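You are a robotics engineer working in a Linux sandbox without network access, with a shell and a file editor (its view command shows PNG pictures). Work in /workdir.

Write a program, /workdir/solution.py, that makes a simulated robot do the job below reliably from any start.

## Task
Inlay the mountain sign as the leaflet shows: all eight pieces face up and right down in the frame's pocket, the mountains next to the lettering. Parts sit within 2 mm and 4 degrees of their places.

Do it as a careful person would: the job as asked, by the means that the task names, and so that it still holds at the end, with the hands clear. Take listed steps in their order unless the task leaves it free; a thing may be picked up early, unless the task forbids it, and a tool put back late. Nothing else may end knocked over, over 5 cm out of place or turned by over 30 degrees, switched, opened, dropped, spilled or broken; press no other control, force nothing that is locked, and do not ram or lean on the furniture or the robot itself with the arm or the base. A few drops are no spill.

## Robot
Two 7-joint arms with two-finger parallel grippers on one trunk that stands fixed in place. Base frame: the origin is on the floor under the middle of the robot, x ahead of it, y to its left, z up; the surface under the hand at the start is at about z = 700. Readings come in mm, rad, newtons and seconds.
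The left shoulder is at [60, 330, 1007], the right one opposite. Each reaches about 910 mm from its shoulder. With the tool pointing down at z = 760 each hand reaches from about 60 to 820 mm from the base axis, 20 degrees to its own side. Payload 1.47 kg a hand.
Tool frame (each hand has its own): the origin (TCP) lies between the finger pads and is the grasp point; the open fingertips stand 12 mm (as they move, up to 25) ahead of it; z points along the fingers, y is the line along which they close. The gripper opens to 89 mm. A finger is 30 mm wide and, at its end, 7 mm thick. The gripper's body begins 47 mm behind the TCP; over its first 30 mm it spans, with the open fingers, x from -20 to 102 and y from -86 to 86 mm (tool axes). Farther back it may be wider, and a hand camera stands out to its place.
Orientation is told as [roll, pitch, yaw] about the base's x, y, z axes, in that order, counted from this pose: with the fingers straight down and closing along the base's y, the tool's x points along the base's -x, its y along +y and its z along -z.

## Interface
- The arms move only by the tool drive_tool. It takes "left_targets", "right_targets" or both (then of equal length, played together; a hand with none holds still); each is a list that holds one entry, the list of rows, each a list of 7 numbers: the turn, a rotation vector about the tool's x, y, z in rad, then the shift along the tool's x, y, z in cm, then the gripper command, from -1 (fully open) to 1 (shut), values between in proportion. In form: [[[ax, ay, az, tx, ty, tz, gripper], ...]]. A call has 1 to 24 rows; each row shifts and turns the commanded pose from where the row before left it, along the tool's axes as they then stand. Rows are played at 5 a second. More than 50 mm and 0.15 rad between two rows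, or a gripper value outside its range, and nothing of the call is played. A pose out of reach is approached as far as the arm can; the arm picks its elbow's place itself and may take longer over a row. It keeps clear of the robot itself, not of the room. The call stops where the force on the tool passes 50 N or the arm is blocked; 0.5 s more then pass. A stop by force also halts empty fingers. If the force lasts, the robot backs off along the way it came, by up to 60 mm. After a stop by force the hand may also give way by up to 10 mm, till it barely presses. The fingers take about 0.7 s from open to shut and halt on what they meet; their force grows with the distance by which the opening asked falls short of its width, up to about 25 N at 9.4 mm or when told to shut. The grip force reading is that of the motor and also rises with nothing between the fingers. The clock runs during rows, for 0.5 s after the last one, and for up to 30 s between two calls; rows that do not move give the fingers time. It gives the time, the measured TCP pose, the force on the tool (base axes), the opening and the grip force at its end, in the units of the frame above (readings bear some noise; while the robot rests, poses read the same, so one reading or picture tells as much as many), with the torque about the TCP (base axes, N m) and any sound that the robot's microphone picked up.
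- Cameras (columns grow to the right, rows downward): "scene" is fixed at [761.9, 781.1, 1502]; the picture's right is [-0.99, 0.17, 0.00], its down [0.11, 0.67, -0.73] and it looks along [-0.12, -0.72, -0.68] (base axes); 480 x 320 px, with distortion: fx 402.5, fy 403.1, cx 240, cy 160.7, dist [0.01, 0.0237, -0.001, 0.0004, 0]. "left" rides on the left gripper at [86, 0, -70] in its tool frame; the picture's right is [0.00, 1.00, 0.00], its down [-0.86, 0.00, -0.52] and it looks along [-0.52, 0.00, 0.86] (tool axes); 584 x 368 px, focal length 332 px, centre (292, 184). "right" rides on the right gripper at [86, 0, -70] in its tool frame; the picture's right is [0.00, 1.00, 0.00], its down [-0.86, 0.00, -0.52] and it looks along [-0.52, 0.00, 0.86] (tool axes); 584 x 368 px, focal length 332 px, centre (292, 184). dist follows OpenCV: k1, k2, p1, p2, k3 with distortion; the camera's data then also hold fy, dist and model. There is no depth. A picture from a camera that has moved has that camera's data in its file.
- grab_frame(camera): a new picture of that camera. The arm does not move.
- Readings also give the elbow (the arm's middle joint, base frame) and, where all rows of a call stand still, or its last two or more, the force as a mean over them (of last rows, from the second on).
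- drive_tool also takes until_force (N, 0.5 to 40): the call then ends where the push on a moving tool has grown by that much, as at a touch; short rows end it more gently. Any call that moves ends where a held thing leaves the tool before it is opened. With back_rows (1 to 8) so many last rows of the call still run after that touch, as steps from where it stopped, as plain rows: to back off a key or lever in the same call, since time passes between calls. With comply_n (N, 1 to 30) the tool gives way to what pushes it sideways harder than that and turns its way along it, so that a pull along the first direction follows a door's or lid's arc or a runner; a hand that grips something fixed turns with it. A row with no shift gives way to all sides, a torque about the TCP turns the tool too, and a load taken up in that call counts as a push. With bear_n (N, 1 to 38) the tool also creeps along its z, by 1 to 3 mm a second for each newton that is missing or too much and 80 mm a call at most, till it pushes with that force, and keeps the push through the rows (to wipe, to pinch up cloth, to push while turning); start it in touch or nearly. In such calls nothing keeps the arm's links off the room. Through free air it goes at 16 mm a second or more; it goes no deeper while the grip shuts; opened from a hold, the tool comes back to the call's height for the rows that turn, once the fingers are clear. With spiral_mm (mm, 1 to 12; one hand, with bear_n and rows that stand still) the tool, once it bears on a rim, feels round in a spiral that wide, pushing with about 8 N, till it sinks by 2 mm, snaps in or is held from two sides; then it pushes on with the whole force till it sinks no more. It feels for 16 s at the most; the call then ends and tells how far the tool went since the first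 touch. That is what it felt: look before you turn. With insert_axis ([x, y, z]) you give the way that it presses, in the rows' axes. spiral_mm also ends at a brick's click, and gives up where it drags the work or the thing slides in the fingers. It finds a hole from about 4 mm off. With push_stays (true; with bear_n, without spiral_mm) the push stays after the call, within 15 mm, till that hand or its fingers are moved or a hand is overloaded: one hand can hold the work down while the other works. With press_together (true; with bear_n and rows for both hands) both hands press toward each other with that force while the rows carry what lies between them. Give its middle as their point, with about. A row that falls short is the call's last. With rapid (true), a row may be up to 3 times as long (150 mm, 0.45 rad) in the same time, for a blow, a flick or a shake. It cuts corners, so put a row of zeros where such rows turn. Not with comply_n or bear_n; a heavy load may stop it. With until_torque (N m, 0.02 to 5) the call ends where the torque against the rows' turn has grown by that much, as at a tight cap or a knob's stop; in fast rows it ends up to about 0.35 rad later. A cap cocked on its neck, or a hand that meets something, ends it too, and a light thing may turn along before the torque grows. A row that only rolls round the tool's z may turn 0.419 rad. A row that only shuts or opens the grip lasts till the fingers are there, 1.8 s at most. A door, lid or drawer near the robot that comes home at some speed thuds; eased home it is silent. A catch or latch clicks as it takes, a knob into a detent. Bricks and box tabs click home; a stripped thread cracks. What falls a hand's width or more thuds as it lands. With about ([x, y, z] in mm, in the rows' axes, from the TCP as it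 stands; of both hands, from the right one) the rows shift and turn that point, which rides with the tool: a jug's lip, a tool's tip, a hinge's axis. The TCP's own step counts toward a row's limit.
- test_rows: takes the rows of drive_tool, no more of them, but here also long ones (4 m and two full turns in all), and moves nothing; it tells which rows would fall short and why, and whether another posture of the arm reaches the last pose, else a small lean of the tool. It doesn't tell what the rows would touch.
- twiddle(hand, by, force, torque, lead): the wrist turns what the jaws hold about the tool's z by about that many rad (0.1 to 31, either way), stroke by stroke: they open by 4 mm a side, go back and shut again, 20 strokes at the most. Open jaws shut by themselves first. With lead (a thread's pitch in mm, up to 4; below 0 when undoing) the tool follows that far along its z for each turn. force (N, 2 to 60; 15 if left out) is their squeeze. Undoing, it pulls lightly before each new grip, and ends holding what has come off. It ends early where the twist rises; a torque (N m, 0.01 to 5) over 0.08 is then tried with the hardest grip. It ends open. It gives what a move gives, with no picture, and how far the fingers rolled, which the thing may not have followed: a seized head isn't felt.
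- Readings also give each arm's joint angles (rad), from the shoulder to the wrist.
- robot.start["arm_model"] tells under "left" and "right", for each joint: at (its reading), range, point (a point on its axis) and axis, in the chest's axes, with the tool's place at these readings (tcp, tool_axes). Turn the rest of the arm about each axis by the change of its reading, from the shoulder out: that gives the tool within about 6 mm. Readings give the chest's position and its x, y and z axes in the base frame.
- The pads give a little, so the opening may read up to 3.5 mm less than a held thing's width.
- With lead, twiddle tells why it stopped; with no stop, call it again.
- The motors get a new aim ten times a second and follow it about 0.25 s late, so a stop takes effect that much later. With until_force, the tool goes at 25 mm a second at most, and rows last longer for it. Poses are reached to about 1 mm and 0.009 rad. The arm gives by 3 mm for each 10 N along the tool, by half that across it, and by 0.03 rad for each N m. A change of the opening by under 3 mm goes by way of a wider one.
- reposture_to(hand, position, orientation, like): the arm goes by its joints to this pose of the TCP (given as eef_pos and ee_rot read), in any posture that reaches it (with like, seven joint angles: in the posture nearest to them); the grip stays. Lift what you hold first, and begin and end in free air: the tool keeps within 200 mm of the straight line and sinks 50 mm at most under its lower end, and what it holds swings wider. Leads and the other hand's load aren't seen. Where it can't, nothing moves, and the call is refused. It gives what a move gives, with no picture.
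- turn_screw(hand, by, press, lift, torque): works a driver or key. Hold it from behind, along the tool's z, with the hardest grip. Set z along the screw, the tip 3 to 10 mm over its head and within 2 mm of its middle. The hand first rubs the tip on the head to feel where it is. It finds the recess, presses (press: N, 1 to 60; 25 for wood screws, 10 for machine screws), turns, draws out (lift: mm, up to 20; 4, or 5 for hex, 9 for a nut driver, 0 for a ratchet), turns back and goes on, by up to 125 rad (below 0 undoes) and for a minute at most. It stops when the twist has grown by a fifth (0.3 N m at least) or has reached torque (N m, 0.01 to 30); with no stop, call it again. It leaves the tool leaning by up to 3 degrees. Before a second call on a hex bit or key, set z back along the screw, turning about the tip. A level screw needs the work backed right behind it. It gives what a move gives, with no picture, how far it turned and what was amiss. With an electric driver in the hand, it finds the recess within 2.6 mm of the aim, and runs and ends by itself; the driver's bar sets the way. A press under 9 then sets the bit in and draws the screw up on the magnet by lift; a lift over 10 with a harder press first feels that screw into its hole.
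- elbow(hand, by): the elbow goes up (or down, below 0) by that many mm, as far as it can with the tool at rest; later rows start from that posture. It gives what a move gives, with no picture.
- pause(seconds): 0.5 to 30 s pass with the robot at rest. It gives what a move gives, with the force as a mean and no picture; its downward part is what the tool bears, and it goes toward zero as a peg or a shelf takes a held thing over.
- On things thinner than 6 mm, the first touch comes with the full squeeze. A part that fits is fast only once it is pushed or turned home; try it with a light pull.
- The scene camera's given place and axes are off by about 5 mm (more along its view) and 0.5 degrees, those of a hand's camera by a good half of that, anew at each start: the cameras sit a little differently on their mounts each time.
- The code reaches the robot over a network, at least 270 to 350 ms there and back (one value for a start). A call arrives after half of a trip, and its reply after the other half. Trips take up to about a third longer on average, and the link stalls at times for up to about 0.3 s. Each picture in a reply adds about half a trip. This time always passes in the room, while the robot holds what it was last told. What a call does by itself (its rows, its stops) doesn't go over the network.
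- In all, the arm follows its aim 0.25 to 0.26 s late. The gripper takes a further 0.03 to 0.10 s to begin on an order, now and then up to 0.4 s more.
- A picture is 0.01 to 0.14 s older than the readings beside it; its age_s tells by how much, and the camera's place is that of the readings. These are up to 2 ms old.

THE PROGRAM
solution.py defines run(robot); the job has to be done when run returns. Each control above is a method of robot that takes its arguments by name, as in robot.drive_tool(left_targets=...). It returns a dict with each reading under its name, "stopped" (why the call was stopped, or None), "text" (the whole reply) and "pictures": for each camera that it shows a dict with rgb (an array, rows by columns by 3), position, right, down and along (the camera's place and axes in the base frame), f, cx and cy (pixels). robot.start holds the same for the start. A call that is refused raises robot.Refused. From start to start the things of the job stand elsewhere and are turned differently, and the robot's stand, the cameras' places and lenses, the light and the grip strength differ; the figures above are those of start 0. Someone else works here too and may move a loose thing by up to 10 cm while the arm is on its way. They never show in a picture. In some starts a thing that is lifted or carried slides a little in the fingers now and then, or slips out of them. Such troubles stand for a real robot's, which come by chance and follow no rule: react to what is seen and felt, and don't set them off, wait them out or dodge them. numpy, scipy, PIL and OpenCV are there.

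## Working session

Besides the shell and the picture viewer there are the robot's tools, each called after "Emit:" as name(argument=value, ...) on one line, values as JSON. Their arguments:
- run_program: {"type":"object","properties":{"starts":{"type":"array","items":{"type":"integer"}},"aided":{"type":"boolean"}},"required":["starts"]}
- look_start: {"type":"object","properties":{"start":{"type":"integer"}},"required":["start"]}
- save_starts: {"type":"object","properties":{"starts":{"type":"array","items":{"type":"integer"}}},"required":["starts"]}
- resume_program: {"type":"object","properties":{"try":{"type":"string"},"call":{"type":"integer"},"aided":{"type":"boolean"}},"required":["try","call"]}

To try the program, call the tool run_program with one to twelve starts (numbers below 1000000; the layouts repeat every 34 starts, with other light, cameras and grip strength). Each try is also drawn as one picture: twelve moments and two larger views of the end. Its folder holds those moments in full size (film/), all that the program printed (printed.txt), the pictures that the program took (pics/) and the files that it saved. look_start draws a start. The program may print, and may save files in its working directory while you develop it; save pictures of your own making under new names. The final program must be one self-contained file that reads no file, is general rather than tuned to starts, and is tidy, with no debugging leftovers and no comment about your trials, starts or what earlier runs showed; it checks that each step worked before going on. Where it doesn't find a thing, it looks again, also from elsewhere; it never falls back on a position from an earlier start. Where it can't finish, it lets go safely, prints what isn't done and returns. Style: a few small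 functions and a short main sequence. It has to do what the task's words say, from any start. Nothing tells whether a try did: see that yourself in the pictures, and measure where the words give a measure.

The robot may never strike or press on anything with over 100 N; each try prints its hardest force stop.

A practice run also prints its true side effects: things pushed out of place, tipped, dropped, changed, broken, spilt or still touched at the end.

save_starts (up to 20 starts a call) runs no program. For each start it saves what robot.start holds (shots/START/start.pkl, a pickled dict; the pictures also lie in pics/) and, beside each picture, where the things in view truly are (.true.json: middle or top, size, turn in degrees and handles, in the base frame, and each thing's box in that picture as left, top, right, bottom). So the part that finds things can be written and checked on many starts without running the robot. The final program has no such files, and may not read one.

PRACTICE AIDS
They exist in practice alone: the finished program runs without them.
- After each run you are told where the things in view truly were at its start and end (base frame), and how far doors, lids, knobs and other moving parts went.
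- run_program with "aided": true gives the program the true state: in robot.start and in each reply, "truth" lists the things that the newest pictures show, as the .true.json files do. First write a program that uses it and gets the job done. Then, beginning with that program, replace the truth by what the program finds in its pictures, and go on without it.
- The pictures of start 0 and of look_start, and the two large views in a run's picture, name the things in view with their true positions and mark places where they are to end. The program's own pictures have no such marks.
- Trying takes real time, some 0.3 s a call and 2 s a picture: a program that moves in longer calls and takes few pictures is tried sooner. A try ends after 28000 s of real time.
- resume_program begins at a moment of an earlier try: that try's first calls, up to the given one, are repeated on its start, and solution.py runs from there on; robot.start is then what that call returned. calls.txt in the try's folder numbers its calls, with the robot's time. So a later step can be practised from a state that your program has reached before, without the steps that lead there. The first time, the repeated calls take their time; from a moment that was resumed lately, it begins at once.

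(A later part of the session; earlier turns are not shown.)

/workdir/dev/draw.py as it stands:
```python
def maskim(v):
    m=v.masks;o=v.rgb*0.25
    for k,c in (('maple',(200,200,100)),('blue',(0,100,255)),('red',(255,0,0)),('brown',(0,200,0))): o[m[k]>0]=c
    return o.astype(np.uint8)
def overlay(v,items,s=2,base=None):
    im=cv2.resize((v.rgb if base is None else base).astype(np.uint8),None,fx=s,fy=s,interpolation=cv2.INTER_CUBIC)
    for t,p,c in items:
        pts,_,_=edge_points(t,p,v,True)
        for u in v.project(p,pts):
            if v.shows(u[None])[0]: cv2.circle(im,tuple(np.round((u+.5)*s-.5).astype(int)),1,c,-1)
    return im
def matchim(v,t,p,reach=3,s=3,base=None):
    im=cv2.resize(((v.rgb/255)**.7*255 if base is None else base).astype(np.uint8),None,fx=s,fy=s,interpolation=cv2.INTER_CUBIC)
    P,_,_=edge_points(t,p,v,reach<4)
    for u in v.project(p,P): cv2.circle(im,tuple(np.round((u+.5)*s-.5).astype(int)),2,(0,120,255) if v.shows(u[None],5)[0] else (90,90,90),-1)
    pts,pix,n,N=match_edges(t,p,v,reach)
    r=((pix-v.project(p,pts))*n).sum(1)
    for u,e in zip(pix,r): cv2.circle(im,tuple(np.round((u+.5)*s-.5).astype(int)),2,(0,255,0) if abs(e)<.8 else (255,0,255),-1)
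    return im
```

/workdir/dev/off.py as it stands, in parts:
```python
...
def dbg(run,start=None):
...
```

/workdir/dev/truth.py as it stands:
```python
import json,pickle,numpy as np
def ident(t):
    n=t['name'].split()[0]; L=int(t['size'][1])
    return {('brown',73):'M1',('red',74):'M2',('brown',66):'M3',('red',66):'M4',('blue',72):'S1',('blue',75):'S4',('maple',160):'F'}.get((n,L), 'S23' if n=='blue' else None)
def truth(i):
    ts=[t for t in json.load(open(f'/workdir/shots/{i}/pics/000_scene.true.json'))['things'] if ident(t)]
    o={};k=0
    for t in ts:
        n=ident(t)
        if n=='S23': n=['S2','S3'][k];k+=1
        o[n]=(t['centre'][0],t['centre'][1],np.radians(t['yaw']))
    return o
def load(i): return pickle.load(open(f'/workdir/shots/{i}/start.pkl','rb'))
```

Emit:
run_program(starts=[69,70,71,72,73,74,75,76])

```text
start 69: the program ran to its end; ended at 776 s after 395 calls; force stops 0; side effects: none; picture: runs/032_start69/film.png
truly, at the start (base frame, mm): maple sign frame middle [629.0, -247.0, 710.0], turned -141.0 degrees; brown mountain piece middle [466.0, -295.0, 712.0], turned -123.0 degrees; blue sky piece middle [381.0, -212.0, 709.0], turned -10.0 degrees; red mountain piece middle [617.0, 7.0, 712.0], turned -157.0 degrees; blue sky piece middle [682.0, 80.0, 709.0], turned -112.0 degrees; brown mountain piece middle [473.0, -147.0, 712.0], turned -146.0 degrees; blue sky piece middle [710.0, -91.0, 709.0], turned -165.0 degrees; red mountain piece middle [806.0, -189.0, 712.0], turned -145.0 degrees; blue sky piece middle [550.0, -36.0, 709.0], turned -150.0 degrees; cast cap lifter middle [780.0, 41.0, 711.0], turned -121.0 degrees
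truly, at the end (base frame, mm): maple sign frame middle [629.0, -246.0, 710.0], turned -141.0 degrees; brown mountain piece middle [672.0, -203.0, 725.0], turned -141.0 degrees; blue sky piece middle [692.0, -228.0, 722.0], turned -141.0 degrees; red mountain piece middle [641.0, -228.0, 725.0], turned -141.0 degrees; blue sky piece middle [666.0, -258.0, 722.0], turned -141.0 degrees; brown mountain piece middle [608.0, -250.0, 725.0], turned -141.0 degrees; blue sky piece middle [635.0, -284.0, 722.0], turned -141.0 degrees; red mountain piece middle [577.0, -275.0, 725.0], turned -141.0 degrees; blue sky piece middle [598.0, -303.0, 722.0], turned -141.0 degrees
truly, parts that move: sanding disc turns from 0 (shut) to 360 (open) degrees: 0 at the start, 0 to 0 on the way, 0 at the end
ed by as mu
[359 706s] PLAN blue sky piece 4 right 0.00 39.70 57.70 <-2.1 9.5 36.6 az 90.0 z 0.00,0.00> None
[362 713s]   at right <559.4 -52.5 797.8 az -60.1 z -0.00,-0.00> stretch 497 roll -1.58/-1.36
[364 715s]   track blue sky piece 4 [0.97] <-0.3 0.5 0.0 yaw -0.0 tilt -0.0,-0.0>
[366 720s]   track blue sky piece 4 [0.98] <-0.0 -0.4 0.0 yaw 0.3 tilt -0.0,-0.0>
[367 722s]   gentle 2.00 5.80
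[368 723s] gripped 39.70 39.70 <0.0 -0.4 -0.7 yaw 0.0 tilt -0.3,-0.1> [0.70 -0.60 -0.10]
[370 726s]   watch blue sky piece 4 0.76 <0.7 0.2 0.0 yaw 0.1 tilt 0.0,-0.1>
[371 730s]   at right <605.3 -320.3 782.0 az -50.9 z 0.00,0.00> stretch 469 roll -2.24/-2.14
[372 730s]   watch blue sky piece 4 0.86 <-0.1 -0.2 0.1 yaw 0.0 tilt -0.0,-0.0>
[372 730s]   track frame [0.92] <0.1 1.2 0.0 yaw -0.0 tilt 0.0,0.0>
[376 736s]   watch blue sky piece 4 0.86 <0.1 -0.2 0.0 yaw 0.0 tilt 0.0,0.7>
[376 736s]   track frame [1.00] <0.0 -0.1 -0.0 yaw -0.0 tilt -0.0,-0.0>
[380 742s] aimed <-1.1 -0.8 2.0 yaw 0.1 tilt 0.2,-0.2> 4.20 [0.30 0.20 0.00] False
[381 745s] entered <-0.7 -0.1 -2.2 yaw -0.0 tilt 0.1,0.0> 0.04 [-1.80 0.20 4.50] False
[382 746s] rested <-0.7 0.1 -2.1 yaw 0.1 tilt 0.1,-0.2> 0.10 [0.10 1.00 2.80] False
[386 754s] touched -0.09 [0.60 -1.30 0.80] stopped in row 11 (right hand): the force on the tool changed by as mu
[389 759s]   at right <578.0 -192.2 892.6 az -45.0 z 0.00,-0.00> stretch 478 roll -2.09/-2.02
[390 759s] frame [0.76 0.76 0.00] <629.4 -246.6 699.4 yaw -140.9 tilt 0.0,-0.0>
[390 759s] inspect brown mountain piece 1 0.79 0.91 <-0.3 -0.4 0.0 yaw -0.9 tilt -0.0,0.0>
[390 759s] inspect red mountain piece 2 0.65 0.91 <-0.7 -0.1 -0.0 yaw -0.3 tilt -0.0,-0.0>
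[390 759s] inspect brown mountain piece 3 0.81 0.89 <-1.1 -0.2 0.0 yaw -0.1 tilt -0.0,-0.0>
[390 759s] inspect red mountain piece 4 0.66 0.90 <-1.0 -0.4 -0.0 yaw -0.2 tilt 0.0,-0.0>
[390 759s] inspect blue sky piece 1 0.69 0.77 <-0.4 -0.2 0.0 yaw -0.1 tilt -0.0,-0.0>
[390 759s] inspect blue sky piece 2 0.77 0.78 <-1.5 3.8 -0.0 yaw -1.5 tilt -0.0,-0.0>
[390 759s] inspect blue sky piece 3 0.70 0.82 <-0.7 3.9 0.0 yaw -0.0 tilt 0.0,0.0>
[390 759s] inspect blue sky piece 4 0.76 0.85 <0.0 0.2 -0.0 yaw 0.0 tilt 0.0,-0.0>
[391 764s]   at right <668.9 -267.6 771.2 az -58.2 z -0.00,0.00> stretch 537 roll -2.02/-1.92
[392 767s] touched 0.01 [-0.90 -0.30 -0.40] stopped in row 13 (right hand): the force on the tool changed by as mu
[395 776s]   at right <312.3 -346.7 1040.3 az -70.1 z 0.01,0.00> stretch 330 roll -1.99/-2.05

start 70: the program ran to its end; ended at 671 s after 338 calls; force stops 0; side effects: none; picture: runs/032_start70/film.png
truly, at the start (base frame, mm): maple sign frame middle [618.0, -158.0, 710.0], turned -135.0 degrees; brown mountain piece middle [509.0, -276.0, 712.0], turned -171.0 degrees; blue sky piece middle [381.0, -151.0, 709.0], turned -158.0 degrees; red mountain piece middle [610.0, 96.0, 712.0], turned -144.0 degrees; blue sky piece middle [686.0, 167.0, 709.0], turned -130.0 degrees; brown mountain piece middle [501.0, -57.0, 712.0], turned 62.0 degrees; blue sky piece middle [702.0, -30.0, 709.0], turned -129.0 degrees; red mountain piece middle [827.0, -121.0, 712.0], turned -137.0 degrees; blue sky piece middle [589.0, 21.0, 709.0], turned -129.0 degrees; cast cap lifter middle [780.0, 112.0, 711.0], turned -121.0 degrees
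truly, at the end (base frame, mm): maple sign frame middle [617.0, -157.0, 710.0], turned -135.0 degrees; brown mountain piece middle [655.0, -110.0, 725.0], turned -135.0 degrees; blue sky piece middle [677.0, -132.0, 722.0], turned -135.0 degrees; red mountain piece middle [627.0, -138.0, 725.0], turned -135.0 degrees; blue sky piece middle [654.0, -165.0, 722.0], turned -135.0 degrees; brown mountain piece middle [596.0, -164.0, 725.0], turned -135.0 degrees; blue sky piece middle [627.0, -194.0, 722.0], turned -135.0 degrees; red mountain piece middle [568.0, -192.0, 725.0], turned -135.0 degrees; blue sky piece middle [592.0, -216.0, 722.0], turned -136.0 degrees
truly, parts that move: sanding disc turns from 0 (shut) to 360 (open) degrees: 0 at the start, 0 to 0 on the way, 0 at the end
 5.14 [2.40 -2.10 0.00] False
[303 605s] entered <-1.0 -1.1 -2.5 yaw -0.3 tilt -0.1,-0.1> 0.07 [1.40 -2.50 3.40] False
[304 606s] rested <-0.9 -1.1 -2.5 yaw -0.3 tilt -0.0,-0.1> 0.07 [0.70 -3.50 1.60] False
[308 615s] touched -0.36 [-1.30 0.10 0.30] stopped in row 13 (right hand): the force on the tool changed by as mu
[309 618s] PLAN blue sky piece 4 right 0.00 39.70 57.70 <-2.1 9.5 36.6 az 90.0 z 0.00,0.00> None
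[311 621s]   at right <602.4 11.1 796.3 az -39.5 z -0.00,0.00> stretch 566 roll -1.90/-1.75
[312 621s]   track blue sky piece 4 [0.97] <0.2 1.2 0.0 yaw 0.1 tilt 0.0,0.0>
[314 626s]   track blue sky piece 4 [0.76 0.76] <0.3 0.6 0.0 yaw 0.0 tilt -0.0,0.0>
[318 632s]   gentle 1.90 5.40
[319 634s] gripped 39.60 39.70 <-0.0 -0.3 -0.4 yaw 0.3 tilt 0.4,0.2> [0.10 0.50 1.10]
[321 636s]   watch blue sky piece 4 0.89 <0.3 -0.5 0.1 yaw 0.0 tilt 0.0,0.7>
[322 641s]   at right <604.3 -236.4 782.6 az -45.0 z -0.00,-0.00> stretch 477 roll -2.19/-2.05
[323 641s]   watch blue sky piece 4 0.77 <0.0 -0.1 0.1 yaw -0.0 tilt -0.0,0.3>
[323 641s]   track frame [0.93] <0.6 0.4 0.0 yaw -0.2 tilt -0.0,-0.0>
[326 645s]   watch blue sky piece 4 0.89 <0.0 -0.0 0.0 yaw -0.0 tilt -0.0,0.2>
[326 645s]   track frame [1.00] <-0.2 -0.5 -0.0 yaw 0.0 tilt -0.0,-0.0>
[327 648s] aimed <-0.5 -0.1 2.3 yaw -0.1 tilt 0.2,-0.0> 4.17 [0.10 -1.30 0.30] False
[328 651s] entered <-0.7 -0.3 -2.0 yaw 0.0 tilt 0.0,0.1> -0.11 [-1.40 -2.90 3.20] False
[329 652s] rested <-0.6 -0.3 -2.0 yaw 0.0 tilt -0.0,0.1> -0.11 [1.90 -1.70 0.80] False
[333 660s] touched -0.36 [-0.10 -0.30 0.60] stopped in row 12 (right hand): the force on the tool changed by as mu
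[337 665s] frame [0.77 0.77] <617.1 -157.3 699.6 yaw -134.9 tilt 0.0,-0.0>
[337 665s] inspect brown mountain piece 1 0.71 0.90 <-0.7 -0.6 0.0 yaw 0.3 tilt -0.0,0.0>
[337 665s] inspect red mountain piece 2 0.84 0.91 <-0.8 -0.2 -0.0 yaw -0.4 tilt 0.0,0.0>
[337 665s] inspect brown mountain piece 3 0.77 0.90 <-1.1 -0.7 0.0 yaw 0.2 tilt -0.0,0.0>
[337 665s] inspect red mountain piece 4 0.81 0.90 <-1.3 -0.2 0.0 yaw 0.2 tilt 0.0,0.0>
[337 665s] inspect blue sky piece 1 0.67 0.79 <-0.7 -0.6 0.0 yaw -0.0 tilt -0.0,-0.0>
[337 665s] inspect blue sky piece 2 0.75 0.81 <0.0 2.8 0.0 yaw -0.0 tilt -0.0,0.0>
[337 665s] inspect blue sky piece 3 0.86 0.86 <-0.3 1.6 -0.0 yaw -4.3 tilt 0.0,-0.0>
[337 665s] inspect blue sky piece 4 0.77 0.82 <-0.1 -0.5 0.0 yaw -0.7 tilt 0.0,-0.0>
[338 671s]   at right <310.0 -346.2 1040.1 az -79.8 z 0.00,-0.00> stretch 330 roll -1.81/-1.86

start 71: the program ran to its end; ended at 833 s after 417 calls; force stops 0; side effects: none; picture: runs/032_start71/film.png
truly, at the start (base frame, mm): maple sign frame middle [632.0, -100.0, 710.0], turned -132.0 degrees; brown mountain piece middle [479.0, -172.0, 712.0], turned -120.0 degrees; blue sky piece middle [416.0, -85.0, 709.0], turned 126.0 degrees; red mountain piece middle [614.0, 117.0, 712.0], turned -158.0 degrees; blue sky piece middle [690.0, 159.0, 709.0], turned -132.0 degrees; brown mountain piece middle [509.0, -5.0, 712.0], turned -119.0 degrees; blue sky piece middle [693.0, 54.0, 709.0], turned -140.0 degrees; red mountain piece middle [794.0, -6.0, 712.0], turned -154.0 degrees; blue sky piece middle [554.0, 57.0, 709.0], turned -120.0 degrees; cast cap lifter middle [780.0, 182.0, 711.0], turned -121.0 degrees; cast cap lifter middle [872.0, 246.0, 711.0], turned -133.0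 degrees; leaflet middle [1012.0, 155.0, 833.0], turned -135.0 degrees; cast cap lifter middle [935.0, 337.0, 711.0], turned -145.0 degrees
truly, at the end (base frame, mm): maple sign frame middle [629.0, -99.0, 710.0], turned -132.0 degrees; brown mountain piece middle [666.0, -50.0, 725.0], turned -132.0 degrees; blue sky piece middle [689.0, -71.0, 722.0], turned -132.0 degrees; red mountain piece middle [639.0, -79.0, 725.0], turned -132.0 degrees; blue sky piece middle [667.0, -105.0, 722.0], turned -132.0 degrees; brown mountain piece middle [609.0, -106.0, 725.0], turned -132.0 degrees; blue sky piece middle [641.0, -135.0, 722.0], turned -132.0 degrees; red mountain piece middle [582.0, -135.0, 725.0], turned -132.0 degrees; blue sky piece middle [607.0, -158.0, 722.0], turned -132.0 degrees
.93 [3.30 -1.20 1.10] False
[382 767s] entered <-0.0 -2.0 -2.3 yaw -0.1 tilt -0.6,0.2> -0.24 [2.60 -2.20 2.90] False
[383 768s] rested <-0.0 -2.1 -2.3 yaw -0.1 tilt -0.6,0.2> -0.24 [1.80 -2.20 2.80] False
[387 776s] touched 0.06 [0.00 -0.50 0.90] stopped in row 13 (right hand): the force on the tool changed by as mu
[388 779s] PLAN blue sky piece 4 right 0.00 39.70 57.70 <-2.1 9.5 36.6 az 90.0 z 0.00,0.00> None
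[391 787s]   at right <569.1 48.2 796.9 az -30.0 z -0.00,0.00> stretch 559 roll -1.98/-1.59
[393 788s]   track blue sky piece 4 [0.97] <-0.5 0.1 0.0 yaw -0.2 tilt -0.0,0.0>
[395 793s]   track blue sky piece 4 [0.84] <-0.1 0.0 0.0 yaw 0.1 tilt -0.0,-0.0>
[397 796s]   gentle 1.90 5.60
[398 798s] gripped 39.60 39.70 <-0.6 -0.2 -0.0 yaw -0.1 tilt -0.3,0.1> [0.40 -0.40 -0.20]
[400 800s]   watch blue sky piece 4 0.87 <0.1 -0.1 0.1 yaw 0.0 tilt 0.0,0.8>
[401 804s]   at right <623.5 -178.0 781.4 az -41.5 z -0.02,0.01> stretch 511 roll -2.17/-2.07
[402 804s]   watch blue sky piece 4 0.76 <-0.0 0.1 0.1 yaw 0.1 tilt -0.0,0.4>
[402 804s]   track frame [0.97] <0.0 -1.5 0.0 yaw -0.5 tilt 0.0,0.0>
[405 809s]   watch blue sky piece 4 0.83 <0.0 0.0 0.0 yaw 0.0 tilt -0.0,-0.4>
[405 809s]   track frame [1.00] <-0.1 0.1 0.0 yaw -0.0 tilt 0.0,0.0>
[406 812s] aimed <-0.2 -0.4 2.4 yaw -0.1 tilt -0.2,-0.1> 3.68 [0.70 -2.10 -0.10] False
[407 814s] entered <-0.5 -1.2 -1.2 yaw 0.1 tilt -0.1,-0.1> 0.08 [-0.30 -2.70 0.60] False
[408 815s] rested <-0.5 -1.3 -1.2 yaw 0.1 tilt -0.2,-0.1> 0.08 [-0.60 -3.10 1.60] False
[412 823s] touched -0.24 [0.40 0.10 0.30] stopped in row 11 (right hand): the force on the tool changed by as mu
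[416 828s] frame [0.79 0.79 0.00] <629.7 -99.4 699.4 yaw -132.3 tilt 0.0,0.0>
[416 828s] inspect brown mountain piece 1 0.67 0.90 <-0.8 -0.5 0.0 yaw 0.3 tilt -0.0,0.0>
[416 828s] inspect red mountain piece 2 0.78 0.90 <-1.0 -0.1 -0.0 yaw -0.3 tilt 0.0,-0.0>
[416 828s] inspect brown mountain piece 3 0.82 0.89 <-1.4 -0.6 0.0 yaw 0.3 tilt -0.0,0.0>
[416 828s] inspect red mountain piece 4 0.74 0.89 <-1.7 0.0 0.0 yaw 1.3 tilt 0.0,0.0>
[416 828s] inspect blue sky piece 1 0.67 0.74 <-0.9 -0.0 -0.0 yaw 0.0 tilt -0.0,-0.0>
[416 828s] inspect blue sky piece 2 0.75 0.80 <-0.2 2.5 0.0 yaw 0.7 tilt -0.0,0.0>
[416 828s] inspect blue sky piece 3 0.84 0.85 <-0.6 1.6 -0.0 yaw -3.0 tilt -0.0,-0.0>
[416 828s] inspect blue sky piece 4 0.72 0.78 <-0.6 -0.5 -0.0 yaw 0.2 tilt 0.0,-0.0>
[417 833s]   at right <312.4 -346.8 1039.2 az -80.0 z -0.00,0.00> stretch 331 roll -1.82/-1.78

start 72: the program ran to its end; ended at 965 s after 481 calls; force stops 0; side effects: none; picture: runs/032_start72/film.png
truly, at the start (base frame, mm): maple sign frame middle [643.0, -97.0, 710.0], turned -151.0 degrees; brown mountain piece middle [461.0, -157.0, 712.0], turned -121.0 degrees; blue sky piece middle [384.0, -65.0, 709.0], turned -150.0 degrees; red mountain piece middle [608.0, 168.0, 712.0], turned -140.0 degrees; blue sky piece middle [687.0, 240.0, 709.0], turned -130.0 degrees; brown mountain piece middle [452.0, 8.0, 712.0], turned -145.0 degrees; blue sky piece middle [712.0, 52.0, 709.0], turned -131.0 degrees; red mountain piece middle [818.0, -40.0, 712.0], turned -135.0 degrees; blue sky piece middle [541.0, 38.0, 709.0], turned -132.0 degrees; cast cap lifter middle [780.0, 182.0, 711.0], turned -121.0 degrees
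truly, at the end (base frame, mm): maple sign frame middle [644.0, -97.0, 710.0], turned -151.0 degrees; brown mountain piece middle [693.0, -62.0, 725.0], turned -151.0 degrees; blue sky piece middle [708.0, -89.0, 722.0], turned -151.0 degrees; red mountain piece middle [658.0, -82.0, 725.0], turned -151.0 degrees; blue sky piece middle [678.0, -116.0, 722.0], turned -151.0 degrees; brown mountain piece middle [622.0, -98.0, 725.0], turned -151.0 degrees; blue sky piece middle [643.0, -134.0, 722.0], turned -151.0 degrees; red mountain piece middle [587.0, -117.0, 725.0], turned -151.0 degrees; blue sky piece middle [604.0, -147.0, 722.0], turned -151.0 degrees
] <0.6 -0.1 0.0 yaw 0.2 tilt 0.0,0.0>
[450 910s]   track blue sky piece 4 [0.91] <0.3 0.5 0.0 yaw 0.1 tilt -0.0,0.0>
[452 913s]   gentle 2.30 4.30
[453 914s] gripped 40.00 39.70 <0.2 -0.0 -0.2 yaw 0.2 tilt -0.0,-0.3> [0.00 0.40 0.30]
[455 917s]   watch blue sky piece 4 0.80 <0.4 -0.0 -0.0 yaw -0.0 tilt 0.0,0.1>
[456 921s]   at right <608.1 -169.7 783.9 az -60.9 z 0.00,0.00> stretch 495 roll -1.79/-1.67
[457 921s]   watch blue sky piece 4 0.48 <-0.9 -0.8 0.0 yaw -0.0 tilt 0.0,0.5>
[457 921s]   slid? 0.75 4.93 <-0.2 0.5 -1.8 yaw -0.2 tilt -0.2,4.0>
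[457 921s]   track frame [0.94] <0.8 0.4 -0.0 yaw -0.1 tilt -0.0,-0.0>
[460 925s]   watch blue sky piece 4 0.91 <0.1 -0.1 0.1 yaw -0.0 tilt -0.0,0.1>
[460 925s]   track frame [0.96] <-0.3 0.0 -0.0 yaw 0.0 tilt -0.0,-0.0>
[461 928s] aimed <-1.0 -0.3 1.9 yaw -0.2 tilt -0.1,0.2> 4.17 [0.80 0.10 -0.50] False
[462 931s] entered <-1.0 -0.3 -0.6 yaw -0.2 tilt -0.1,0.2> 1.67 [0.40 1.00 -0.50] True
[464 933s]   watch blue sky piece 4 0.91 <-0.0 0.1 -0.0 yaw -0.0 tilt 0.0,-0.0>
[464 933s]   track frame [1.00] <-0.0 -0.5 -0.0 yaw 0.1 tilt -0.0,-0.0>
[468 938s]   watch blue sky piece 4 0.92 <0.0 -0.1 0.0 yaw -0.0 tilt -0.0,0.1>
[468 938s]   track frame [1.00] <0.1 0.0 0.0 yaw -0.0 tilt -0.0,-0.0>
[470 942s] aimed <-1.5 -1.0 1.8 yaw -0.1 tilt -0.2,-0.1> 4.00 [-1.10 -2.70 -0.10] False
[471 945s] entered <-1.4 -1.2 -2.6 yaw -0.1 tilt -0.3,-0.1> -0.40 [-2.40 -3.60 2.50] False
[472 946s] rested <-1.4 -1.1 -2.6 yaw -0.1 tilt -0.3,0.0> -0.37 [-1.80 -2.20 1.80] False
[476 954s] touched -0.61 [0.30 1.00 0.50] stopped in row 12 (right hand): the force on the tool changed by as mu
[480 959s] frame [0.77 0.77 0.00] <643.8 -97.3 700.0 yaw -150.8 tilt -0.0,0.0>
[480 959s] inspect brown mountain piece 1 0.63 0.90 <-0.2 -0.3 0.0 yaw -0.4 tilt -0.0,0.0>
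[480 959s] inspect red mountain piece 2 0.88 0.90 <-0.6 -0.5 0.0 yaw -0.1 tilt 0.0,0.0>
[480 959s] inspect brown mountain piece 3 0.87 0.89 <-1.0 -0.7 -0.0 yaw 0.3 tilt -0.0,0.0>
[480 959s] inspect red mountain piece 4 0.77 0.89 <-1.5 -0.3 0.0 yaw 0.8 tilt 0.0,0.0>
[480 959s] inspect blue sky piece 1 0.64 0.76 <-0.6 -0.8 0.0 yaw 0.1 tilt 0.0,-0.0>
[480 959s] inspect blue sky piece 2 0.70 0.84 <-0.6 1.1 -0.0 yaw 2.8 tilt 0.0,-0.0>
[480 959s] inspect blue sky piece 3 0.71 0.82 <-0.2 -0.7 -0.0 yaw -1.2 tilt 0.0,-0.0>
[480 959s] inspect blue sky piece 4 0.94 0.80 <-1.2 -0.7 -0.0 yaw -0.2 tilt -0.0,-0.0>
[481 965s]   at right <309.7 -346.0 1042.1 az -100.0 z 0.00,0.00> stretch 331 roll -1.46/-1.46

start 73: the program ran to its end; ended at 156 s after 102 calls; force stops 0; side effects: none; picture: runs/032_start73/film.png
truly, at the start (base frame, mm): maple sign frame middle [614.0, -8.0, 710.0], turned -145.0 degrees; brown mountain piece middle [565.0, -171.0, 712.0], turned -133.0 degrees; blue sky piece middle [398.0, 27.0, 709.0], turned 66.0 degrees; red mountain piece middle [595.0, 207.0, 712.0], turned -131.0 degrees; blue sky piece middle [651.0, 271.0, 709.0], turned -90.0 degrees; brown mountain piece middle [466.0, 56.0, 712.0], turned -134.0 degrees; blue sky piece middle [709.0, 137.0, 709.0], turned -121.0 degrees; red mountain piece middle [835.0, 31.0, 712.0], turned -134.0 degrees; blue sky piece middle [509.0, 139.0, 709.0], turned -148.0 degrees
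truly, at the end (base frame, mm): maple sign frame middle [614.0, -8.0, 710.0], turned -145.0 degrees; brown mountain piece middle [565.0, -171.0, 712.0], turned -133.0 degrees; blue sky piece middle [398.0, 27.0, 709.0], turned 66.0 degrees; red mountain piece middle [595.0, 207.0, 712.0], turned -131.0 degrees; blue sky piece middle [651.0, 271.0, 709.0], turned -90.0 degrees; brown mountain piece middle [466.0, 56.0, 712.0], turned -134.0 degrees; blue sky piece middle [709.0, 137.0, 709.0], turned -121.0 degrees; red mountain piece middle [835.0, 31.0, 712.0], turned -134.0 degrees; blue sky piece middle [509.0, 139.0, 709.0], turned -148.0 degrees; cast cap lifter middle [780.0, 253.0, 711.0], turned -121.0 degrees
[2 0s] frame [0.82 0.00 0.00 0.87 0.00 0.00] <614.0 -3.7 699.6 yaw -144.8 tilt 0.0,0.0>
[3 5s]   at left <309.5 345.8 1040.2 az 40.2 z 0.00,-0.00> stretch 329 roll 2.50/1.97
[9 15s]   at right <614.6 -3.3 1030.8 az 0.1 z 0.43,-0.00> stretch 533 roll -2.38/-2.65
[19 27s]   at right <413.7 96.8 1027.8 az -29.9 z 0.59,-0.35> stretch 526 roll -1.25/-1.36
[28 40s]   at right <514.0 -3.8 1030.6 az 179.9 z 0.29,0.00> stretch 492 roll 0.78/0.68
[37 51s]   at right <512.7 -303.7 1030.0 az 119.9 z -0.34,0.59> stretch 540 roll 0.81/1.15
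[47 63s]   at right <515.6 -104.7 1030.5 az 89.8 z 0.00,0.68> stretch 441 roll 1.40/1.35
[56 73s]   at right <413.1 -303.7 1031.1 az 60.1 z 0.22,0.38> stretch 333 roll 1.79/1.45
[68 88s]   at right <615.0 -303.7 1029.3 az 89.8 z -0.01,-0.29> stretch 556 roll 1.80/1.99
[76 95s] frame [0.28 0.00 0.00 0.90 0.00 0.00 0.00 0.78 0.00 0.00 0.00 0.00 0.00 0.00 0.00] <615.4 -10.2 700.4 yaw -144.9 tilt 0.0,-0.0>
[78 123s]   at right <623.3 -9.9 860.5 az 164.8 z 0.18,-0.05> stretch 548 roll 0.93/1.32
[82 129s]   at right <617.5 -68.4 848.3 az 90.4 z 0.01,0.15> stretch 531 roll 1.86/2.31
  test: right hand would fall short: row 5, 6 (row 5: joint 1 at its end (1 is at the shoulder); short by 4.0 mm and 0.017 rad; another posture of the arm reaches the last pose)
[89 136s] mount 0.90 <614.0 -7.6 700.7 yaw -145.0 tilt 0.0,0.0>
Looking again: the right arm fell short.
[93 142s] frame [0.78 0.00 0.00] <614.5 -8.0 700.5 yaw -145.1 tilt 0.0,-0.0>
Looking again: the right arm does not come up.
[97 148s] frame [0.84 0.00 0.00] <614.1 -7.4 700.4 yaw -145.0 tilt 0.0,-0.0>
Looking again: the right arm does not come up.
Giving up: too many tries.
Looking again: the right arm does not come up.
Looking again: the right arm does not come up.
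Looking again: the right arm does not come up.
Not done: the hand could not be drawn back.
Not done: the brown mountain piece 1 is not inlaid.
Not done: the red mountain piece 2 is not inlaid.
Not done: the brown mountain piece 3 is not inlaid.
Not done: the red mountain piece 4 is not inlaid.
Not done: the blue sky piece 1 is not inlaid.
Not done: the blue sky piece 2 is not inlaid.
Not done: the blue sky piece 3 is not inlaid.
Not done: the blue sky piece 4 is not inlaid.

start 74: the program ran to its end; ended at 894 s after 445 calls; force stops 0; side effects: none; picture: runs/032_start74/film.png
truly, at the start (base frame, mm): maple sign frame middle [624.0, -143.0, 710.0], turned -129.0 degrees; brown mountain piece middle [541.0, -279.0, 712.0], turned -131.0 degrees; blue sky piece middle [433.0, -128.0, 709.0], turned 150.0 degrees; red mountain piece middle [611.0, 57.0, 712.0], turned -133.0 degrees; blue sky piece middle [662.0, 161.0, 709.0], turned -121.0 degrees; brown mountain piece middle [484.0, -38.0, 712.0], turned -159.0 degrees; blue sky piece middle [710.0, 11.0, 709.0], turned -130.0 degrees; red mountain piece middle [831.0, -138.0, 712.0], turned -153.0 degrees; blue sky piece middle [545.0, 5.0, 709.0], turned -135.0 degrees
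truly, at the end (base frame, mm): maple sign frame middle [624.0, -141.0, 710.0], turned -129.0 degrees; brown mountain piece middle [657.0, -90.0, 725.0], turned -129.0 degrees; blue sky piece middle [682.0, -110.0, 722.0], turned -129.0 degrees; red mountain piece middle [632.0, -121.0, 725.0], turned -129.0 degrees; blue sky piece middle [662.0, -145.0, 722.0], turned -129.0 degrees; brown mountain piece middle [604.0, -150.0, 725.0], turned -129.0 degrees; blue sky piece middle [637.0, -177.0, 722.0], turned -129.0 degrees; red mountain piece middle [579.0, -181.0, 725.0], turned -129.0 degrees; blue sky piece middle [606.0, -203.0, 722.0], turned -129.0 degrees
truly, parts that move: sanding disc turns from 0 (shut) to 360 (open) degrees: 0 at the start, 0 to 0 on the way, 0 at the end
-2.1 9.5 36.6 az 90.0 z 0.00,0.00> None
[412 837s]   at right <557.3 -7.1 797.2 az -44.9 z 0.00,0.00> stretch 518 roll -1.78/-1.61
[413 837s]   track blue sky piece 4 [0.98] <0.2 -0.1 0.0 yaw -0.0 tilt -0.0,0.0>
[415 842s]   track blue sky piece 4 [0.98] <0.2 0.1 0.0 yaw 0.1 tilt -0.0,-0.0>
[417 845s]   gentle 2.10 6.10
[418 846s] gripped 39.80 39.70 <-0.1 0.4 -0.4 yaw -0.0 tilt -0.0,-0.3> [0.00 -0.70 1.60]
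[420 849s]   watch blue sky piece 4 0.86 <0.0 0.4 0.0 yaw 0.0 tilt 0.0,-0.1>
[421 853s]   at right <617.6 -221.1 781.1 az -39.2 z 0.00,0.00> stretch 491 roll -2.27/-2.11
[422 853s]   watch blue sky piece 4 0.63 <-0.8 -0.4 0.1 yaw -0.0 tilt 0.0,0.7>
[422 853s]   slid? 0.90 3.43 <-0.3 0.4 -1.0 yaw -0.2 tilt -0.2,3.3>
[422 853s]   track frame [0.97] <-0.3 -0.1 0.0 yaw -0.1 tilt -0.0,-0.0>
[427 861s] entered <4.0 3.7 3.8 yaw 0.2 tilt -0.2,0.1> 5.94 [0.60 0.80 0.50] True
[429 863s]   watch blue sky piece 4 0.74 <0.1 0.0 0.0 yaw -0.1 tilt -0.0,0.5>
[429 863s]   slid? 0.93 2.08 <0.3 0.4 -0.5 yaw -0.1 tilt -0.1,1.9>
[429 863s]   track frame [0.97] <0.2 -0.3 0.0 yaw -0.0 tilt -0.0,-0.0>
[432 868s]   watch blue sky piece 4 0.90 <0.2 -0.3 -0.1 yaw -0.1 tilt 0.0,0.2>
[432 868s]   track frame [0.96] <-0.0 0.1 0.0 yaw -0.0 tilt -0.0,-0.0>
[434 872s] aimed <-1.6 -1.1 2.1 yaw -0.1 tilt 0.1,0.2> 3.97 [0.10 -1.30 -0.90] False
[435 875s] entered <-1.6 -1.3 -2.2 yaw -0.2 tilt 0.0,0.3> -0.31 [0.00 -0.70 1.20] False
[436 876s] rested <-1.6 -1.3 -2.2 yaw -0.2 tilt 0.0,0.3> -0.31 [-1.40 -0.60 1.80] False
[440 884s] touched -0.17 [0.00 0.00 -0.40] stopped in row 12 (right hand): the force on the tool changed by as mu
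[444 889s] frame [0.78 0.78 0.00] <624.5 -142.1 699.6 yaw -128.9 tilt -0.0,-0.0>
[444 889s] inspect brown mountain piece 1 0.41 0.90 <-0.4 -0.5 0.0 yaw -0.3 tilt 0.0,0.0>
[444 889s] inspect red mountain piece 2 0.84 0.91 <-0.6 -0.5 -0.0 yaw 0.1 tilt 0.0,-0.0>
[444 889s] inspect brown mountain piece 3 0.66 0.89 <-0.8 -0.6 -0.0 yaw -0.3 tilt 0.0,-0.0>
[444 889s] inspect red mountain piece 4 0.77 0.89 <-1.5 -0.3 0.0 yaw 0.7 tilt 0.0,-0.0>
[444 889s] inspect blue sky piece 1 0.62 0.78 <-0.5 -0.5 0.0 yaw -0.2 tilt -0.0,-0.0>
[444 889s] inspect blue sky piece 2 0.70 0.80 <0.3 -0.9 0.0 yaw 0.3 tilt -0.0,-0.0>
[444 889s] inspect blue sky piece 3 0.81 0.82 <0.0 -0.2 0.0 yaw -0.0 tilt -0.0,-0.0>
[444 889s] inspect blue sky piece 4 0.90 0.79 <-0.8 -0.3 -0.0 yaw -0.7 tilt -0.0,-0.0>
[445 894s]   at right <309.5 -347.7 1039.4 az -79.7 z -0.00,0.01> stretch 330 roll -1.83/-1.88

start 75: the program ran to its end; ended at 921 s after 471 calls; force stops 0; side effects: none; picture: runs/032_start75/film.png
truly, at the start (base frame, mm): maple sign frame middle [631.0, -83.0, 710.0], turned -124.0 degrees; brown mountain piece middle [550.0, -231.0, 712.0], turned -130.0 degrees; blue sky piece middle [387.0, -62.0, 709.0], turned -136.0 degrees; red mountain piece middle [614.0, 134.0, 712.0], turned -154.0 degrees; blue sky piece middle [661.0, 201.0, 709.0], turned -127.0 degrees; brown mountain piece middle [466.0, -24.0, 712.0], turned -135.0 degrees; blue sky piece middle [708.0, 99.0, 709.0], turned -125.0 degrees; red mountain piece middle [777.0, 30.0, 712.0], turned -122.0 degrees; blue sky piece middle [547.0, 62.0, 709.0], turned -160.0 degrees
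truly, at the end (base frame, mm): maple sign frame middle [630.0, -83.0, 710.0], turned -125.0 degrees; brown mountain piece middle [659.0, -30.0, 725.0], turned -124.0 degrees; blue sky piece middle [686.0, -48.0, 722.0], turned -125.0 degrees; red mountain piece middle [637.0, -62.0, 725.0], turned -124.0 degrees; blue sky piece middle [669.0, -84.0, 722.0], turned -125.0 degrees; brown mountain piece middle [611.0, -93.0, 725.0], turned -125.0 degrees; blue sky piece middle [645.0, -117.0, 722.0], turned -125.0 degrees; red mountain piece middle [588.0, -125.0, 725.0], turned -125.0 degrees; blue sky piece middle [616.0, -145.0, 722.0], turned -125.0 degrees
w -0.2 tilt -0.4,0.0> 0.02 [2.20 -0.20 1.50] False
[434 856s] rested <-1.0 -1.8 -2.6 yaw -0.2 tilt -0.5,0.0> 0.02 [2.00 -0.20 2.70] False
[438 864s] touched -0.16 [-0.90 -0.40 1.00] stopped in row 12 (right hand): the force on the tool changed by as mu
[439 867s] PLAN blue sky piece 4 right 0.02 39.70 57.70 <-2.1 9.5 36.6 az 90.0 z 0.00,0.00> None
[441 870s]   at right <557.7 47.2 797.7 az -69.0 z 0.00,0.00> stretch 548 roll -1.29/-1.45
[442 870s]   track blue sky piece 4 [0.97] <1.3 0.5 0.0 yaw -0.5 tilt 0.0,0.0>
[444 875s]   track blue sky piece 4 [0.83] <-0.1 1.0 0.0 yaw 0.0 tilt -0.0,0.0>
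[446 878s]   gentle 1.60 5.40
[447 880s] gripped 39.30 39.70 <-0.0 -0.6 -0.1 yaw 0.2 tilt 0.3,0.1> [0.70 -0.40 0.20]
[449 882s]   watch blue sky piece 4 0.75 <0.7 -0.7 0.1 yaw 0.0 tilt -0.0,0.3>
[450 886s]   at right <633.1 -165.2 782.3 az -34.7 z -0.00,-0.00> stretch 522 roll -2.26/-2.38
[451 886s]   watch blue sky piece 4 0.73 <0.0 -0.3 0.1 yaw 0.1 tilt 0.0,0.6>
[451 886s]   slid? 0.81 0.56 <-0.1 -0.4 0.4 yaw 0.2 tilt -0.0,0.9>
[451 886s]   track frame [0.95] <0.1 -0.5 -0.0 yaw -0.3 tilt -0.0,-0.0>
[457 894s]   watch blue sky piece 4 0.82 <0.0 -0.1 0.0 yaw 0.0 tilt 0.0,0.1>
[457 894s]   track frame [1.00] <-0.1 -0.2 -0.0 yaw 0.0 tilt 0.0,0.0>
[459 898s] aimed <-0.9 -0.2 2.4 yaw -0.1 tilt -0.0,-0.0> 3.83 [1.20 -1.50 0.40] False
[460 901s] entered <-1.2 -0.6 -1.4 yaw -0.1 tilt -0.1,-0.0> 0.03 [0.30 -1.60 0.90] True
[461 902s] rested <-1.1 -0.5 -1.4 yaw -0.1 tilt -0.0,0.1> 0.06 [-0.60 -2.50 0.80] False
[465 910s] touched -0.16 [-0.10 -0.80 0.80] stopped in row 12 (right hand): the force on the tool changed by as mu
[469 915s] frame [0.81 0.81 0.00] <630.0 -82.9 699.5 yaw -124.7 tilt -0.0,-0.0>
[469 915s] inspect brown mountain piece 1 0.72 0.90 <-0.5 -0.3 0.0 yaw -0.3 tilt -0.0,0.0>
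[469 915s] inspect red mountain piece 2 0.65 0.92 <-0.8 -0.4 0.0 yaw 0.2 tilt -0.0,0.0>
[469 915s] inspect brown mountain piece 3 0.77 0.90 <-1.4 -0.7 0.0 yaw 0.3 tilt -0.0,0.0>
[469 915s] inspect red mountain piece 4 0.77 0.90 <-1.2 -0.2 0.0 yaw 0.3 tilt 0.0,0.0>
[469 915s] inspect blue sky piece 1 0.65 0.77 <-0.7 0.4 0.0 yaw -0.3 tilt -0.0,-0.0>
[469 915s] inspect blue sky piece 2 0.78 0.86 <-0.4 0.8 -0.0 yaw 2.4 tilt -0.0,-0.0>
[469 915s] inspect blue sky piece 3 0.65 0.81 <-0.9 -0.4 -0.0 yaw 0.1 tilt 0.0,-0.0>
[469 915s] inspect blue sky piece 4 0.77 0.83 <-0.7 -0.3 0.0 yaw 1.1 tilt -0.0,-0.0>
[470 920s]   at right <311.8 -346.4 1041.0 az -40.0 z 0.00,0.00> stretch 331 roll -2.51/-2.25

start 76: the program ran to its end; ended at 557 s after 296 calls; force stops 0; side effects: none; picture: runs/032_start76/film.png
truly, at the start (base frame, mm): maple sign frame middle [636.0, 285.0, 710.0], turned -90.0 degrees; brown mountain piece middle [665.0, 128.0, 712.0], turned -65.0 degrees; blue sky piece middle [500.0, 155.0, 709.0], turned -90.0 degrees; red mountain piece middle [477.0, 447.0, 712.0], turned -92.0 degrees; blue sky piece middle [454.0, 511.0, 709.0], turned -90.0 degrees; brown mountain piece middle [480.0, 231.0, 712.0], turned -100.0 degrees; blue sky piece middle [641.0, 442.0, 709.0], turned -71.0 degrees; red mountain piece middle [756.0, 453.0, 712.0], turned -86.0 degrees; blue sky piece middle [486.0, 339.0, 709.0], turned -107.0 degrees; cast cap lifter middle [573.0, 581.0, 711.0], turned -76.0 degrees; cast cap lifter middle [593.0, 690.0, 711.0], turned -88.0 degrees
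truly, at the end (base frame, mm): maple sign frame middle [635.0, 285.0, 710.0], turned -90.0 degrees; brown mountain piece middle [629.0, 344.0, 725.0], turned -90.0 degrees; blue sky piece middle [661.0, 345.0, 722.0], turned -90.0 degrees; red mountain piece middle [629.0, 305.0, 725.0], turned -90.0 degrees; blue sky piece middle [668.0, 306.0, 722.0], turned -90.0 degrees; brown mountain piece middle [625.0, 265.0, 725.0], turned -90.0 degrees; blue sky piece middle [668.0, 266.0, 722.0], turned -90.0 degrees; red mountain piece middle [625.0, 225.0, 725.0], turned -90.0 degrees; blue sky piece middle [660.0, 225.0, 722.0], turned -90.0 degrees
0.1 -1.2 -2.5 yaw -0.1 tilt -0.1,-0.2> -0.58 [0.90 0.80 0.40] False
[267 504s] touched -0.36 [0.40 0.00 -0.20] stopped in row 12 (left hand): the force on the tool changed by as muc
[268 506s] PLAN blue sky piece 4 left 0.89 39.70 57.70 <-2.1 9.5 36.6 az -90.0 z 0.00,0.00> None
[270 510s]   at left <501.9 335.6 795.8 az 162.8 z 0.00,-0.00> stretch 367 roll 0.32/0.30
[271 510s]   track blue sky piece 4 [1.00] <0.1 -0.4 0.0 yaw -0.0 tilt -0.0,-0.0>
[273 514s]   track blue sky piece 4 [0.64 0.64] <-0.1 0.0 0.0 yaw 0.3 tilt -0.0,-0.0>
[275 518s]   gentle 2.00 8.60
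[276 519s] gripped 39.70 39.70 <0.2 0.3 -0.0 yaw 0.2 tilt 0.1,0.1> [-0.40 -0.10 0.40]
[278 522s]   watch blue sky piece 4 0.60 <0.3 -0.2 0.0 yaw -0.0 tilt 0.0,-0.7>
[278 522s]   slid? 0.64 2.70 <0.7 -0.8 -0.0 yaw 0.1 tilt -0.0,-2.2>
[279 526s]   at left <680.0 220.3 782.9 az 179.9 z 0.01,-0.01> stretch 551 roll -0.17/-0.18
[280 526s]   watch blue sky piece 4 0.79 <-0.1 -0.2 0.0 yaw -0.0 tilt 0.0,-0.5>
[280 526s]   track frame [1.00] <0.2 0.1 -0.0 yaw -0.0 tilt -0.0,-0.0>
[284 532s]   watch blue sky piece 4 0.71 <-0.0 0.2 0.1 yaw -0.0 tilt -0.0,0.0>
[284 532s]   slid? 0.81 1.06 <0.1 0.7 0.6 yaw -0.2 tilt -0.0,0.3>
[284 532s]   track frame [1.00] <-0.0 -0.5 -0.0 yaw 0.0 tilt 0.0,-0.0>
[285 535s] aimed <-0.1 -0.9 2.6 yaw -0.0 tilt 0.1,-0.1> 4.43 [0.70 -0.70 -0.60] False
[286 537s] entered <0.0 -0.5 -2.0 yaw -0.0 tilt 0.0,0.0> -0.20 [-1.10 0.00 1.60] False
[287 538s] rested <0.0 -0.6 -2.1 yaw -0.0 tilt 0.0,0.0> -0.30 [-0.10 -1.40 3.10] False
[291 546s] touched -0.36 [-0.10 -1.10 1.10] stopped in row 13 (left hand): the force on the tool changed by as muc
[295 552s] frame [0.74 0.74 0.00] <635.1 284.5 699.8 yaw -89.9 tilt 0.0,0.0>
[295 552s] inspect brown mountain piece 1 0.87 0.94 <0.6 -0.1 0.0 yaw 0.1 tilt -0.0,-0.0>
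[295 552s] inspect red mountain piece 2 0.91 0.92 <0.1 0.1 -0.0 yaw -0.3 tilt -0.0,-0.0>
[295 552s] inspect brown mountain piece 3 0.93 0.91 <-0.2 -0.2 0.0 yaw -0.1 tilt 0.0,-0.0>
[295 552s] inspect red mountain piece 4 0.76 0.87 <-0.2 -0.3 0.0 yaw -1.7 tilt 0.0,-0.0>
[295 552s] inspect blue sky piece 1 0.67 0.92 <-0.3 0.6 0.0 yaw 0.2 tilt -0.0,-0.0>
[295 552s] inspect blue sky piece 2 0.77 0.98 <-0.8 0.1 0.0 yaw -0.5 tilt -0.0,-0.0>
[295 552s] inspect blue sky piece 3 0.84 1.00 <-0.3 0.1 0.0 yaw 0.9 tilt 0.0,-0.0>
[295 552s] inspect blue sky piece 4 0.80 0.98 <0.2 0.1 0.0 yaw -0.2 tilt 0.0,-0.0>
[296 557s]   at left <310.2 345.3 1040.8 az -170.0 z -0.00,-0.00> stretch 331 roll -0.11/-0.15
```

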